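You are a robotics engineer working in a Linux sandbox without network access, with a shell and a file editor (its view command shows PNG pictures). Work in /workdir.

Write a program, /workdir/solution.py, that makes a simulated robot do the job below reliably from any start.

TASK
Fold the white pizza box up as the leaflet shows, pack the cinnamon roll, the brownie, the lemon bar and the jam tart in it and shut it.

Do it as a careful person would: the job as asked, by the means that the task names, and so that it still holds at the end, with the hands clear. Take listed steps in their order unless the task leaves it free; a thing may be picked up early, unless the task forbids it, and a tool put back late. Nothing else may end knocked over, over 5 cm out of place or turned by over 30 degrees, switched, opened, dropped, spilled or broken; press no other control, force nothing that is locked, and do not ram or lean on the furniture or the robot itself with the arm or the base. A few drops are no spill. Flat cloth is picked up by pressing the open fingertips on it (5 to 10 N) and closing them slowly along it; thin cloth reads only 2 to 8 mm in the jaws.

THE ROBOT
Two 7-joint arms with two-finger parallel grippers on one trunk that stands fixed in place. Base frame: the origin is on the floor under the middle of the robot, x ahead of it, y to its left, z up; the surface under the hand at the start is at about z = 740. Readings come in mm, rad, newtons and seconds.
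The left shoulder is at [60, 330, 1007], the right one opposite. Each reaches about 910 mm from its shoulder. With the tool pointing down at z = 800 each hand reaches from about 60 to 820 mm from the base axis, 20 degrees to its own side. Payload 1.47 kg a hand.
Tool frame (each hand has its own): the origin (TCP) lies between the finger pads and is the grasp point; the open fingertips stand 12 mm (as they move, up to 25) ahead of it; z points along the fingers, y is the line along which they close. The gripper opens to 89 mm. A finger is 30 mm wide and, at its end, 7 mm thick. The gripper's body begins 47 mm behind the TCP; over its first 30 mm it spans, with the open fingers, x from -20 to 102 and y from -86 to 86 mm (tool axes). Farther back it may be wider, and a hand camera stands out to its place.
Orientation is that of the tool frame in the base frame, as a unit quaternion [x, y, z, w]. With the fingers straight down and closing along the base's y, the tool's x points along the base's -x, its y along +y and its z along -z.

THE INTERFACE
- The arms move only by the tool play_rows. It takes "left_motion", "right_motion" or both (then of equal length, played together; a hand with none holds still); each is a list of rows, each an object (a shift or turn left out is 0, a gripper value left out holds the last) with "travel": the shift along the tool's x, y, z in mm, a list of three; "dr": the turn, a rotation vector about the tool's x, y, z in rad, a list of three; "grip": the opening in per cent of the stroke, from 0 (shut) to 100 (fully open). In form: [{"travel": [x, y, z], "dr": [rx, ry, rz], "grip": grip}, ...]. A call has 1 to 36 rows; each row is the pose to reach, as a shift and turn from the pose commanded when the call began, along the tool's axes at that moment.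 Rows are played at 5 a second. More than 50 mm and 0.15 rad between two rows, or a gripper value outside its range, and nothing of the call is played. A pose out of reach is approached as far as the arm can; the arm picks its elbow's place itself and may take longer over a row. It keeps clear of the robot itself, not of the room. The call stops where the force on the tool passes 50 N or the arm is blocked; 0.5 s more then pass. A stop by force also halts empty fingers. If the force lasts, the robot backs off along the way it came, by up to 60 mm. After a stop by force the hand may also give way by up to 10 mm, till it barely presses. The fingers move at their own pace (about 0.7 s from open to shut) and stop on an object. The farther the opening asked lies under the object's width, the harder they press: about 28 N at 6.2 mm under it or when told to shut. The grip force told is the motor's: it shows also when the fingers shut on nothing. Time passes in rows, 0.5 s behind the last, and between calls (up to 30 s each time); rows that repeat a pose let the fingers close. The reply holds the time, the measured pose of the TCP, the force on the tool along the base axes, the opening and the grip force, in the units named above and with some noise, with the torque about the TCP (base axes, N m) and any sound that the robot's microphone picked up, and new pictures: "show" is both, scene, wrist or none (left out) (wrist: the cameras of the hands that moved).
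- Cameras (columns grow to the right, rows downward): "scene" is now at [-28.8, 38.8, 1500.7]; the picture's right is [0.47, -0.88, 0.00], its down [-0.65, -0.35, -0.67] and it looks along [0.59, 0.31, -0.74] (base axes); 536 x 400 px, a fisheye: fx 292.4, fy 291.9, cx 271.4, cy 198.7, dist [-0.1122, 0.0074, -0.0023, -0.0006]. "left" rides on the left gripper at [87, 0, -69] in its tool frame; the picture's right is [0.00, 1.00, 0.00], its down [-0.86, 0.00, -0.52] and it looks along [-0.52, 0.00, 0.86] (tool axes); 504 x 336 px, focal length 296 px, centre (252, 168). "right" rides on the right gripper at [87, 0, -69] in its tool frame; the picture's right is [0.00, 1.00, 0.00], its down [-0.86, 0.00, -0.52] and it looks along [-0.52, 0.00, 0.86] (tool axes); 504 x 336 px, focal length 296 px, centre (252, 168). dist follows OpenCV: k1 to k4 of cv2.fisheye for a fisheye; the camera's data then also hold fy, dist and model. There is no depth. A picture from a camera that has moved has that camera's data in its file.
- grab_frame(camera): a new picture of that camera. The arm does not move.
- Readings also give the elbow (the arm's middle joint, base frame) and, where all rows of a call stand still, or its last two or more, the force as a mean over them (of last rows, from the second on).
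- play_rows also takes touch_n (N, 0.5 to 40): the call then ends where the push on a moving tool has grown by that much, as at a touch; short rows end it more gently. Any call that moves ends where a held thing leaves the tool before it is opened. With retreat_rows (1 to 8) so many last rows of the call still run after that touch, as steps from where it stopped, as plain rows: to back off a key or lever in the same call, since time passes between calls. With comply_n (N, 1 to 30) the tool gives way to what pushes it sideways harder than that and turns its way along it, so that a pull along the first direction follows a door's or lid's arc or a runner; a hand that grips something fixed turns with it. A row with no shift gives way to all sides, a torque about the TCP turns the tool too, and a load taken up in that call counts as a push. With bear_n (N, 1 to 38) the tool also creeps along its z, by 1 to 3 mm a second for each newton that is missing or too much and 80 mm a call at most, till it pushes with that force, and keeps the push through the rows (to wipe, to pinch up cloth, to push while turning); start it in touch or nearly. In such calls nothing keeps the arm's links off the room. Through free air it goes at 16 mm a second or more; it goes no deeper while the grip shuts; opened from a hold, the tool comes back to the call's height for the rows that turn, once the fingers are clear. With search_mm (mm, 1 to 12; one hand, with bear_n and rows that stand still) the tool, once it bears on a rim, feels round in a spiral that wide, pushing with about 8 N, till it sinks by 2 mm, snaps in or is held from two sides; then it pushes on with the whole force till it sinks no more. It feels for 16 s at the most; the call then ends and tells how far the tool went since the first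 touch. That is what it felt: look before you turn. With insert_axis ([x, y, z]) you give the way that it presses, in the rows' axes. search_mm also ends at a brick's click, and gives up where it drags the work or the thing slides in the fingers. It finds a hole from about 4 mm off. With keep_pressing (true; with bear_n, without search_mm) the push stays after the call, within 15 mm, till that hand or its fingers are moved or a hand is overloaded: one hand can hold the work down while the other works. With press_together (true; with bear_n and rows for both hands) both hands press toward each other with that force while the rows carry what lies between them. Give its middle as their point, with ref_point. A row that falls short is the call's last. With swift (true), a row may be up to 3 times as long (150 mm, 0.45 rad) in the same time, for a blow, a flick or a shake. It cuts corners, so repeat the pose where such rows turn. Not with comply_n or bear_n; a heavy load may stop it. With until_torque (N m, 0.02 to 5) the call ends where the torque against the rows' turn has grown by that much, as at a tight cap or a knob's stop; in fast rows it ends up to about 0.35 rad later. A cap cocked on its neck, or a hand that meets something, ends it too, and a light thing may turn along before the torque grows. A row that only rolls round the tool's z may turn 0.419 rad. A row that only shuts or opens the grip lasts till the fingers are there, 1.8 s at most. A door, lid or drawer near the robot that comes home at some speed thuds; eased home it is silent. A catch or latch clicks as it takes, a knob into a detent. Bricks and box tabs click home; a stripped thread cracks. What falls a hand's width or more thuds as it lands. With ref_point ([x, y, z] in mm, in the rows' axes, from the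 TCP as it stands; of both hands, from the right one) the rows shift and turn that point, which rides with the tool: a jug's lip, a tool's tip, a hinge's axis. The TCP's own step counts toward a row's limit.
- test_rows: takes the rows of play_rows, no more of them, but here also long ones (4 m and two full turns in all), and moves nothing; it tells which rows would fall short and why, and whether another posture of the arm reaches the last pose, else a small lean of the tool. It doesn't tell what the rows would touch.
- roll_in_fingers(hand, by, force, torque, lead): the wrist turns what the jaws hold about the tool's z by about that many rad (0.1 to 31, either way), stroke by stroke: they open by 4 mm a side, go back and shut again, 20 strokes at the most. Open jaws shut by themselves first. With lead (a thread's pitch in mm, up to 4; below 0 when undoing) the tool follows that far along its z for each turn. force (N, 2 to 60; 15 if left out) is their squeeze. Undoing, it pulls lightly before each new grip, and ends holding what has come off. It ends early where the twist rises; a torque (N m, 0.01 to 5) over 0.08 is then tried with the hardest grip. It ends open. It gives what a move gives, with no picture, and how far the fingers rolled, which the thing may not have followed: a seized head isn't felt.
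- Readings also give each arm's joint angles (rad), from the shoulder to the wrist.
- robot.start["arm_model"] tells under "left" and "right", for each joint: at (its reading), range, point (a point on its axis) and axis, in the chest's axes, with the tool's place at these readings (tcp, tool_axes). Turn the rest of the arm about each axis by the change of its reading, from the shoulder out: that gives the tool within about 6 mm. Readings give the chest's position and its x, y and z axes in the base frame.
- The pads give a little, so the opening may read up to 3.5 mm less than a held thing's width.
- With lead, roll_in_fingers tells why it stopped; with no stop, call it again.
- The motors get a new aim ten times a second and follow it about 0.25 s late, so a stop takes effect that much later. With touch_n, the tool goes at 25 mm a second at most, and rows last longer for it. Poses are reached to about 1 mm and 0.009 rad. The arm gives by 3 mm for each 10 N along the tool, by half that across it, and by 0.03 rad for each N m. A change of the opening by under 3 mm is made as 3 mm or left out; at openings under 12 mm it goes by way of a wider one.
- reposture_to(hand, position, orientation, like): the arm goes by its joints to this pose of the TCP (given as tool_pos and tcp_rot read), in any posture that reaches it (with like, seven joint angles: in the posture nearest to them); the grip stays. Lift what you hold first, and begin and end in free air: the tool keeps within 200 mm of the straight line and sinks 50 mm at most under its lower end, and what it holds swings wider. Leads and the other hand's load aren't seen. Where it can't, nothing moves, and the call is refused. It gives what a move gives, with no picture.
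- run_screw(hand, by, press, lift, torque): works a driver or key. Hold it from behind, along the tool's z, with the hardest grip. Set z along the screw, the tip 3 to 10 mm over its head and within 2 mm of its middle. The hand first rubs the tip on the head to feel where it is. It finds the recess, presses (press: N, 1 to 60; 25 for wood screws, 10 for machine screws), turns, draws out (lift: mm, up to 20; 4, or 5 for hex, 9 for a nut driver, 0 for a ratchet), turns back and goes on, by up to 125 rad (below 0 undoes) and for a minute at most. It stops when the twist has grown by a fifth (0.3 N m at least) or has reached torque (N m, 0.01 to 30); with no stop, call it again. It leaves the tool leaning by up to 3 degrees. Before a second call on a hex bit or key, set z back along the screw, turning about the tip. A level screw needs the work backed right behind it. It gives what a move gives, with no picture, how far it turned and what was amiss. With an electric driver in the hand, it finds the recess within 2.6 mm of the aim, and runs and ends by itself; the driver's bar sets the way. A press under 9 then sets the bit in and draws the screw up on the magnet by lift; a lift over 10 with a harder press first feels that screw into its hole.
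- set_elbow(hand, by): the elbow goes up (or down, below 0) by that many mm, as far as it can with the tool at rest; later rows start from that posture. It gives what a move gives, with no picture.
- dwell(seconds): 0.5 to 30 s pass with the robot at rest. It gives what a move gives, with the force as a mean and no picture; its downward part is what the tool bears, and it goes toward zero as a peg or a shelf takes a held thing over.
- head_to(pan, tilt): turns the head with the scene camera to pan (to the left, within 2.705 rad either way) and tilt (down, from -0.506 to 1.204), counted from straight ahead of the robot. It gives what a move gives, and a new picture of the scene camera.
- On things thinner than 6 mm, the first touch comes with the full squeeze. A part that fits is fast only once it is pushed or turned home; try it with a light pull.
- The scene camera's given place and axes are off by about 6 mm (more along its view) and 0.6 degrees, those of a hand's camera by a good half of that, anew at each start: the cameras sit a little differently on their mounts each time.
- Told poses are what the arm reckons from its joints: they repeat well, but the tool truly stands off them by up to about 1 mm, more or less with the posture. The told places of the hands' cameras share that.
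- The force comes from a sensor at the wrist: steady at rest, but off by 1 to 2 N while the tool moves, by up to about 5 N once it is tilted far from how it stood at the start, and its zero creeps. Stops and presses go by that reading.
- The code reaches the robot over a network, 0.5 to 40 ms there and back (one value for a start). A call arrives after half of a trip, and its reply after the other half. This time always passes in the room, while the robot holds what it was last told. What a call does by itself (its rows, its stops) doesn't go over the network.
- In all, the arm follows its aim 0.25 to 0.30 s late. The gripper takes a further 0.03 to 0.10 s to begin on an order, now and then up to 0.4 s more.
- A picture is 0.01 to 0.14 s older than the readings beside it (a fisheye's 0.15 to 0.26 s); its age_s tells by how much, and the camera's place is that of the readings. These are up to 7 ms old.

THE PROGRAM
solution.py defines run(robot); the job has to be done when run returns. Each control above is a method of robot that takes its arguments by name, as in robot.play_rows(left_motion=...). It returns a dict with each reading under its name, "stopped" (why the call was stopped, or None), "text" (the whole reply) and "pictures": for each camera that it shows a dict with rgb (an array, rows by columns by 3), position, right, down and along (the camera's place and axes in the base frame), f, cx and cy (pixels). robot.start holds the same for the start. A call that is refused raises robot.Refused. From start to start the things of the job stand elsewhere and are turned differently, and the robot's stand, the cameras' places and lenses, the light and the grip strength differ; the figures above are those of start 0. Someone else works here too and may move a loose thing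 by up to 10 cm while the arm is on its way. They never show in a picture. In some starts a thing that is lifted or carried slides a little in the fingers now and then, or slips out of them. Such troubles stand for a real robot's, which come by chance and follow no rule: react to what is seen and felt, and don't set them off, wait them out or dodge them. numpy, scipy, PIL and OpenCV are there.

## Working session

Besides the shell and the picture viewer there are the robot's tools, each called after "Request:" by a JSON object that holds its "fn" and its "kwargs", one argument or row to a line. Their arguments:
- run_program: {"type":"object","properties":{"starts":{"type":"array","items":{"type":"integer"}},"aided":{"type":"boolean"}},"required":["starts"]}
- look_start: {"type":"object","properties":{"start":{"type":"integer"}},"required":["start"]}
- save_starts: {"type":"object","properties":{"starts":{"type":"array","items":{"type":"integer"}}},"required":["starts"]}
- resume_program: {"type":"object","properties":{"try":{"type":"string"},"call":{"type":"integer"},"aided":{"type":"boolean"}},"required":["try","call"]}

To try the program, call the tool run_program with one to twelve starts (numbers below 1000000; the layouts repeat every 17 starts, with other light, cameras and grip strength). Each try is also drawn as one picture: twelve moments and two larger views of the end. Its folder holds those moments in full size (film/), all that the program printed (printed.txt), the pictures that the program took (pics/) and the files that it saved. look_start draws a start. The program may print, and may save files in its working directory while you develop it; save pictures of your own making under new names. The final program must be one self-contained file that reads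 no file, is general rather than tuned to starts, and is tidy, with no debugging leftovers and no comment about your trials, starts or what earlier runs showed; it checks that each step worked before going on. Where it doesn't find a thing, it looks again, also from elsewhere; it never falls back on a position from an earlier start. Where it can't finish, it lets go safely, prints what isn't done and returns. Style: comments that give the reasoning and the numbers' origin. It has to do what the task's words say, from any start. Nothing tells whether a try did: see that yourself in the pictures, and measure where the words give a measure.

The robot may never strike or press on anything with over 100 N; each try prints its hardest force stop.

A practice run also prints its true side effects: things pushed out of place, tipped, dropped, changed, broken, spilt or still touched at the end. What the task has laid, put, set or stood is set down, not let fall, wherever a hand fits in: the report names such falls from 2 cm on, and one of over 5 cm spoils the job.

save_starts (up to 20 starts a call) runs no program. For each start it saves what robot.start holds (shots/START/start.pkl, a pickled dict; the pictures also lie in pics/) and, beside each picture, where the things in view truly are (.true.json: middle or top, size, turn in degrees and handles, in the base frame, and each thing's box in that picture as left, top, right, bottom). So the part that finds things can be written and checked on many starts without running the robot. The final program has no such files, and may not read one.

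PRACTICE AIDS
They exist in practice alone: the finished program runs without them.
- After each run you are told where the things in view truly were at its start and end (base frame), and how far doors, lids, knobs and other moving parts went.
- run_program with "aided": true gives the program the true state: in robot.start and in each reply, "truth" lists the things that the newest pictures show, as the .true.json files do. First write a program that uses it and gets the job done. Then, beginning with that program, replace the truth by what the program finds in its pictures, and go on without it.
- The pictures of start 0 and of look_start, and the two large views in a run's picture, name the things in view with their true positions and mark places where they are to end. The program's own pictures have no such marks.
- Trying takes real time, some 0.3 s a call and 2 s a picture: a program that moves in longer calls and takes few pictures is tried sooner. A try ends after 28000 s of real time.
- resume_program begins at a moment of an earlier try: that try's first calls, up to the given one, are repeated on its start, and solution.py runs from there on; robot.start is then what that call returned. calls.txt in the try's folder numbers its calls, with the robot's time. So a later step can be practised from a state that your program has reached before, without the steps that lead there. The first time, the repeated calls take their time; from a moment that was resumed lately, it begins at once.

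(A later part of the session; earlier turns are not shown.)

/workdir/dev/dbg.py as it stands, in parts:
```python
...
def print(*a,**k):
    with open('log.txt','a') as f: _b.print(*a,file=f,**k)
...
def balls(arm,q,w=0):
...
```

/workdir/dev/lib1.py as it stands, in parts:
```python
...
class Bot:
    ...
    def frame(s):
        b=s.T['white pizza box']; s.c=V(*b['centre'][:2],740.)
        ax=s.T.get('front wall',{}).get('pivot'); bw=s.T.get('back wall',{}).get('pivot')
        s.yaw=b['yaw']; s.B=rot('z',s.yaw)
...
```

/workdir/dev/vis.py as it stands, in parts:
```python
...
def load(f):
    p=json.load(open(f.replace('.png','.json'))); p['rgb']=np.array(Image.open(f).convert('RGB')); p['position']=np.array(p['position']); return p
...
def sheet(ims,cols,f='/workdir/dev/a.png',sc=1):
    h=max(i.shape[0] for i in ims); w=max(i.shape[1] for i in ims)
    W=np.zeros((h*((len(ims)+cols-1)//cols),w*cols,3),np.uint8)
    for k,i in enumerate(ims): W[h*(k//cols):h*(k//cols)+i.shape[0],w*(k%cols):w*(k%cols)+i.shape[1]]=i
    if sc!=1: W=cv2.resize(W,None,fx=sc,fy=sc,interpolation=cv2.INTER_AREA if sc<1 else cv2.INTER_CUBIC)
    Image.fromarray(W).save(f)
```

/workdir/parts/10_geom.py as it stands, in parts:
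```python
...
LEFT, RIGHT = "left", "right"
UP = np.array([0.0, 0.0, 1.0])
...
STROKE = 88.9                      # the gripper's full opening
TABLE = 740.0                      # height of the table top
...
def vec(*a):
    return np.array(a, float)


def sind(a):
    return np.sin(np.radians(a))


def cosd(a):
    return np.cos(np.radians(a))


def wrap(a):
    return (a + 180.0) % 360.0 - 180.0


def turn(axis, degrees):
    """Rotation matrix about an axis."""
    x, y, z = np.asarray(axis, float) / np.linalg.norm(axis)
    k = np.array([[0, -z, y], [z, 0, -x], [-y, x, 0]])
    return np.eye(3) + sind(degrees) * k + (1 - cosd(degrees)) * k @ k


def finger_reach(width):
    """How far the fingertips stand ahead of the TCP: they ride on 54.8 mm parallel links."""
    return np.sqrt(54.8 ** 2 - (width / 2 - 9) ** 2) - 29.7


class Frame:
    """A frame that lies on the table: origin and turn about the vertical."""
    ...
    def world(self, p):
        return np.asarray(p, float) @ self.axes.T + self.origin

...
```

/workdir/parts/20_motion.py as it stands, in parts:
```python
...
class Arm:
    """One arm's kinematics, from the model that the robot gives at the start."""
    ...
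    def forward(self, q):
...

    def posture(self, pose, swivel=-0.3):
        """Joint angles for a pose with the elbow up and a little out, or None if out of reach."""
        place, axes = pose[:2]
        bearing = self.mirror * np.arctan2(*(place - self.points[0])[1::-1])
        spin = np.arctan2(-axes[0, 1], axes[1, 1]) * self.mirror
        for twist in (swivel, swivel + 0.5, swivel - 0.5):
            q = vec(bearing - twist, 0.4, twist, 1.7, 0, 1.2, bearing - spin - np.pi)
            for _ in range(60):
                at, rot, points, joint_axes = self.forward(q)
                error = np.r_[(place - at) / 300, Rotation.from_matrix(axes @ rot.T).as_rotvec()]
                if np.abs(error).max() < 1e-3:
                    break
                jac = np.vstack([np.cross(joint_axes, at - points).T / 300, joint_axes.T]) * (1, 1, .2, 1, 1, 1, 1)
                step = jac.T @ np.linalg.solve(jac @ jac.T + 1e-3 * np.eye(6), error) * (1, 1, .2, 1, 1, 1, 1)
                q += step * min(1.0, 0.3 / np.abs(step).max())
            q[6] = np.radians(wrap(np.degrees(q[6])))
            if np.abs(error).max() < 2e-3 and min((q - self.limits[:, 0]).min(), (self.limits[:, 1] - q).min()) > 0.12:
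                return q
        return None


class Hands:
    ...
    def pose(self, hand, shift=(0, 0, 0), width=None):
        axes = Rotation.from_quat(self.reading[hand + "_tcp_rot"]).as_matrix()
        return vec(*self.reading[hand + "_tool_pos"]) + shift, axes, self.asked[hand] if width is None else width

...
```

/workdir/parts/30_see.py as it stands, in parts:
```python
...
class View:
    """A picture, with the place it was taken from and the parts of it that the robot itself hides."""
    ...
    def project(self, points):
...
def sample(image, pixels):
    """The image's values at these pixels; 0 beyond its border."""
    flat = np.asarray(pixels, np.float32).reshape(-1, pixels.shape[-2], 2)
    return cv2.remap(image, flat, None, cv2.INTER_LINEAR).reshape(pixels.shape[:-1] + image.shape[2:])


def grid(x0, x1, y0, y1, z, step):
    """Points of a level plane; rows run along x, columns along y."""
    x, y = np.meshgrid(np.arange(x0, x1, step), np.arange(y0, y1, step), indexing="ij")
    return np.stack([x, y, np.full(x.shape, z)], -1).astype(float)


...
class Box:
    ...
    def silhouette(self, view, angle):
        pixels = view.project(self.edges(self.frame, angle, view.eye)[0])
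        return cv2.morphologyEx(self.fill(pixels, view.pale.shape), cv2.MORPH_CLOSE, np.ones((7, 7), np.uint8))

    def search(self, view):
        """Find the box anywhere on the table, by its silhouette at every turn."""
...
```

View /workdir/dev/a.png

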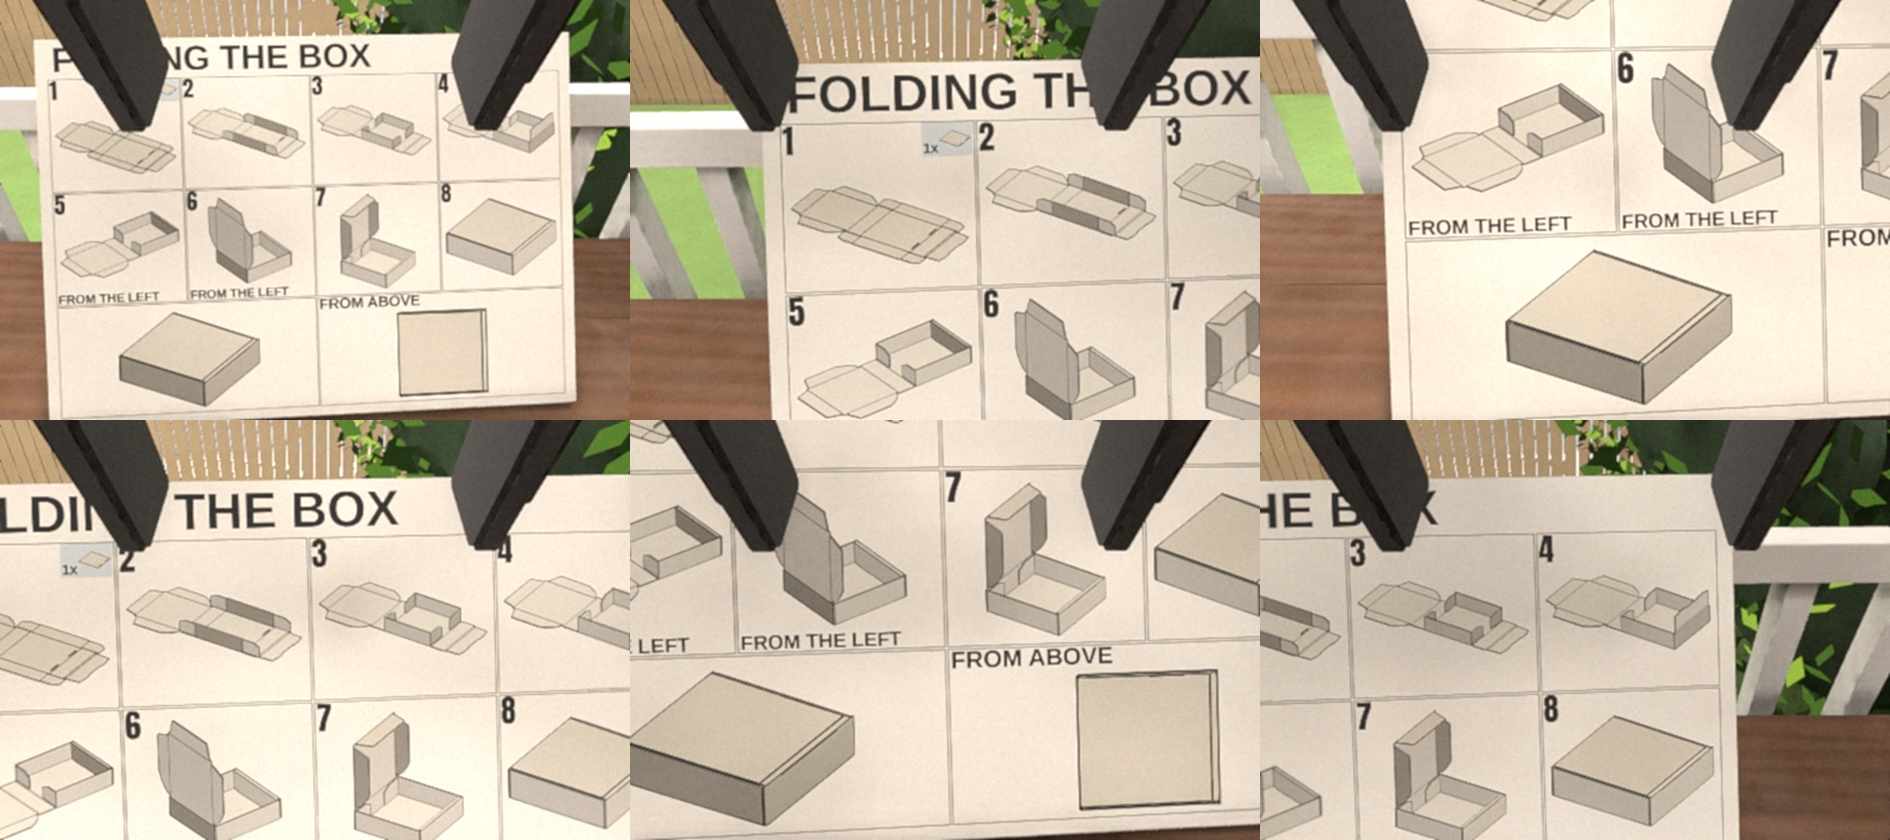

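```bash
cd /workdir; python3 - <<'E'
s=open('parts/20_motion.py').read()
s=s.replace('''    def posture(self, pose, swivel=-0.3):''','''    def balls(self, q, width):
        """The arm and its hand as a string of balls (x, y, z, radius), sized from pictures of it."""
        tcp, tool, p, axes = self.forward(np.array(q))
        elbow = p[4] + axes[4] * ((p[3] - p[4]) @ axes[4])
        hand = lambda *a: tcp + tool @ a
        links = [(p[0], p[1], 65), (p[1], p[2], 65), (p[2], p[3], 60), (p[3] - axes[3] * 55, p[3] + axes[3] * 55, 60),
                 (p[3], elbow, 60), (elbow, p[4], 55), (p[5] - axes[5] * 35, p[5] + axes[5] * 35, 48),
                 (p[6] - tool[:, 2] * 105, p[6], 45), (hand(35, 0, -120), hand(87, 0, -82), 22)]
        ahead = finger_reach(width)
        for s in (-1, 1):
            knuckle = hand(0, s * (width / 2 + 10), ahead - 45)
            links += [(hand(0, s * 22, -135), hand(0, s * 22, -75), 35), (hand(0, s * (width / 2 + 4), ahead - 8), knuckle, 17),
                      (knuckle, hand(0, s * (0.4 * width + 40), ahead - 70), 17)]
        return np.array([(*at, r) for a, b, r in links for at in np.linspace(a, b, int(np.linalg.norm(b - a) / r * 2) + 2)])

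    def posture(self, pose, swivel=-0.3):''')
open('parts/20_motion.py','w').write(s)
E
cat > parts/35_room.py <<'E'


# ---------------------------------------------------------------- room on the table

class Table:
    """Where the table is bare, from a picture of the scene camera, and ways to slide the box over it."""

    STEP = 5.0

    def __init__(self, view, box):
        self.plane = grid(0, 1000, -700, 1000, TABLE, self.STEP)
        pixels = view.project(self.plane)
        rgb, seen = sample(view.rgb, pixels) + 1e-3, sample(view.clear, pixels) > 0
        card = ndimage.binary_dilation(sample(box.silhouette(view, box.angle), pixels), iterations=3)
        redness = np.log(rgb[..., 0] / rgb[..., 1])
        around = ndimage.binary_dilation(card, iterations=8) & ~card & seen
        bare = redness > 0.55 * np.percentile(redness[around], 60)
        # the front edge is the first row in front of the robot that is mostly table
        x, y = self.plane[..., 0], self.plane[..., 1]
        counted = seen & ~card & (y > -250) & (y < 450)
        rows = (bare & counted).sum(1) > 0.7 * counted.sum(1)
        self.edge = x[ndimage.binary_opening(rows, np.ones(8)).argmax(), 0]
        taken = ndimage.binary_opening(~bare & ~card & seen & (x > self.edge + 15), np.ones((3, 3)))
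        taken = ndimage.binary_fill_holes(ndimage.binary_closing(taken, np.ones((5, 5))))
        self.free = ndimage.distance_transform_edt(~taken) * self.STEP
        # the leaflet is the one thing that stands tall, and it is pale
        tall = ndimage.binary_opening(taken & (sample(view.pale, pixels) > 0.13), np.ones((9, 9)))
        self.headroom = ndimage.distance_transform_edt(~tall) * self.STEP

    def room(self, points, high=False):
        """Distance from these points to the nearest thing on the table; with `high`, to the nearest tall one."""
        cells = (np.asarray(points)[..., :2] - self.plane[0, 0, :2]) / self.STEP
        return ndimage.map_coordinates(self.headroom if high else self.free, np.moveaxis(cells, -1, 0), order=1, mode="nearest")

    def best_place(self, wish, low, high):
        """The place nearest to `wish` with the box square to the robot, the points `low` (u, v) clear of
        everything and over the table, and the points `high` clear of tall things."""
        places = grid(wish[0] - 60, wish[0] + 120, wish[1] - 60, wish[1] + 300, TABLE, self.STEP).reshape(-1, 3)
        lack = lambda room: np.maximum(25 - room.min(1), 0)
        cost = np.linalg.norm((places[:, :2] - wish) * (1.5, 1), axis=1)
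        cost += 20 * lack(self.room(places[:, None, :2] + low)) + 20 * lack(self.room(places[:, None, :2] + high, True))
        cost += 20 * np.maximum(self.edge + 15 - places[:, 0] - low[:, 0].min(), 0)
        return Frame(*places[cost.argmin()], 0)

    def way(self, start, goal, outline):
        """Places (x, y, turn) for the point by which the box is slid: the shortest way of
        shift, turn and shift that keeps `outline`, given about that point, off the other things."""
        def trouble(way):
            steps = np.concatenate([np.linspace(a, b, 14) for a, b in zip(way, way[1:])])
            c, s = cosd(steps[:, 2:]), sind(steps[:, 2:])
            x, y = steps[:, :1] + c * outline[:, 0] - s * outline[:, 1], steps[:, 1:2] + s * outline[:, 0] + c * outline[:, 1]
            squeeze = np.maximum(20 - self.room(np.stack([x, y], -1)).min(1), 0)
            # the hand must press over the table, and the less of the card hangs over the edge the better
            return (40 * squeeze.max() + 10 * squeeze.mean() + 40 * max(self.edge + 80 - steps[:, 0].min(), 0)
                    + 0.5 * max(self.edge - x.min(), 0) + 0.2 * np.abs(np.diff(way, axis=0)).sum())

        ways = []
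        swing = wrap(goal[2] - start[2])
        for end in [start[2] + swing] + [start[2] + swing - 360 * np.sign(swing)] * int(abs(swing) > 120):
            ways.append(np.array([start, (*goal[:2], end)]))
            for x, y, _ in grid(self.edge + 85, 620, 50, 560, 0, 25).reshape(-1, 3):
                ways.append(np.array([start, (x, y, start[2]), (x, y, end), (*goal[:2], end)]))
        return min(ways, key=trouble)
E
cat > dev/v3.py <<'E'
exec(open('/workdir/dev/vis.py').read()); exec(open('/workdir/parts/35_room.py').read())
ims=[]
T=Frame(0,0,740,0)
for s in (0,1,4,6,7,8,10,13,15,16):
    ST=pickle.load(open(f'/workdir/shots/{s}/start.pkl','rb')); ARM={h:Arm(ST,h) for h in (LEFT,RIGHT)}
    park={LEFT:T.pose((330,560,270),180,STROKE),RIGHT:T.pose((330,-400,270),-180,STROKE)}
    bl=np.vstack([ARM[h].balls(ARM[h].posture(park[h]),STROKE) for h in park])
    d=f'/workdir/runs/038_start{s}'
    b=Box(); v=View(load(d+'/pics/004_scene.png'),bl); b.search(v); q=b.fit([v],reaches=(6,3,3))
    t0=time.time(); t=Table(v,b)
    rim=b.rim[:,:2]; low=np.vstack([rim[::3],[(u,-210) for u in (-20,0,20)]]); high=np.array([(175,vv) for vv in range(-140,340,20)]+[(u,380) for u in (-60,0,60,120)])
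    g=t.best_place((430,180),low,high)
    hp=vec(0,60,0); w=t.way(vec(*b.frame.world(hp)[:2],b.frame.yaw),vec(*g.world(hp)[:2],0),rim[::3]-hp[:2])
    g2=t.best_place((430,130),np.vstack([rim[rim[:,1]>86][::3],[(u,vv) for u in (-90,-45,0,45,90) for vv in (-95,0)]]),high[7:])
    print(s,'edge',t.edge,'box',b.frame.origin[:2].round(),round(b.frame.yaw),'goal',g.origin[:2],g2.origin[:2],'way',w.round().tolist(),'%.1fs'%(time.time()-t0))
    im=np.clip(sample(v.rgb,v.project(t.plane))*230,0,255).astype(np.uint8)
    im[t.free==0]=im[t.free==0]//2+np.array([0,0,120],np.uint8); im[t.headroom==0]=(200,0,200); im[int(t.edge/5)]=(255,255,0)
    im[sample(v.clear,v.project(t.plane))==0]//=3
    P=lambda p:np.round(((p[:,:2]-t.plane[0,0,:2])/5)).astype(int)
    for F,c in [(g,(0,255,0))]+[(Frame(*(vec(x,y,0)-turn(UP,a)@hp),a),(255,0,0)) for x,y,a in (w[1:-1] if len(w)>2 else [])]:
        p=P(F.world(b.rim)); im[p[:,0].clip(0,199),p[:,1].clip(0,339)]=c
    ims.append(im[::-1,::-1])
sheet(ims,4,sc=1.4)
E
python3 dev/v3.py
```

```text
0 edge 170.0 box [455. 294.] -23 goal [430. 255.] [430. 140.] way [[479.0, 349.0, -23.0], [430.0, 315.0, -0.0]] 0.3s
1 edge 185.0 box [427. 250.] 20 goal [430. 225.] [430. 130.] way [[407.0, 307.0, 20.0], [420.0, 300.0, 20.0], [420.0, 300.0, -0.0], [430.0, 285.0, -0.0]] 0.3s
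4 edge 265.0 box [407. 193.] 171 goal [430. 180.] [430. 130.] way [[397.0, 134.0, 171.0], [400.0, 200.0, 171.0], [400.0, 200.0, 0.0], [430.0, 240.0, 0.0]] 0.4s
6 edge 305.0 box [471.  50.] 5 goal [450. 180.] [450. 130.] way [[465.0, 109.0, 5.0], [450.0, 240.0, -0.0]] 0.2s
7 edge 325.0 box [523. 221.] 52 goal [470. 180.] [470. 130.] way [[476.0, 258.0, 52.0], [470.0, 240.0, -0.0]] 0.2s
8 edge 210.0 box [412. 163.] -30 goal [425. 200.] [430. 130.] way [[442.0, 216.0, -30.0], [445.0, 250.0, -30.0], [445.0, 250.0, -0.0], [425.0, 260.0, -0.0]] 0.3s
10 edge 175.0 box [368. 214.] -39 goal [430. 185.] [430. 130.] way [[405.0, 261.0, -39.0], [430.0, 245.0, 0.0]] 0.3s
13 edge 215.0 box [343.  88.] 14 goal [430. 180.] [430. 130.] way [[328.0, 146.0, 14.0], [430.0, 240.0, 0.0]] 0.3s
15 edge 275.0 box [469. 346.] -41 goal [420. 200.] [430. 130.] way [[508.0, 392.0, -41.0], [420.0, 260.0, 0.0]] 0.2s
16 edge 315.0 box [516. 204.] 49 goal [460. 180.] [460. 130.] way [[471.0, 244.0, 49.0], [460.0, 240.0, 0.0]] 0.2s
```

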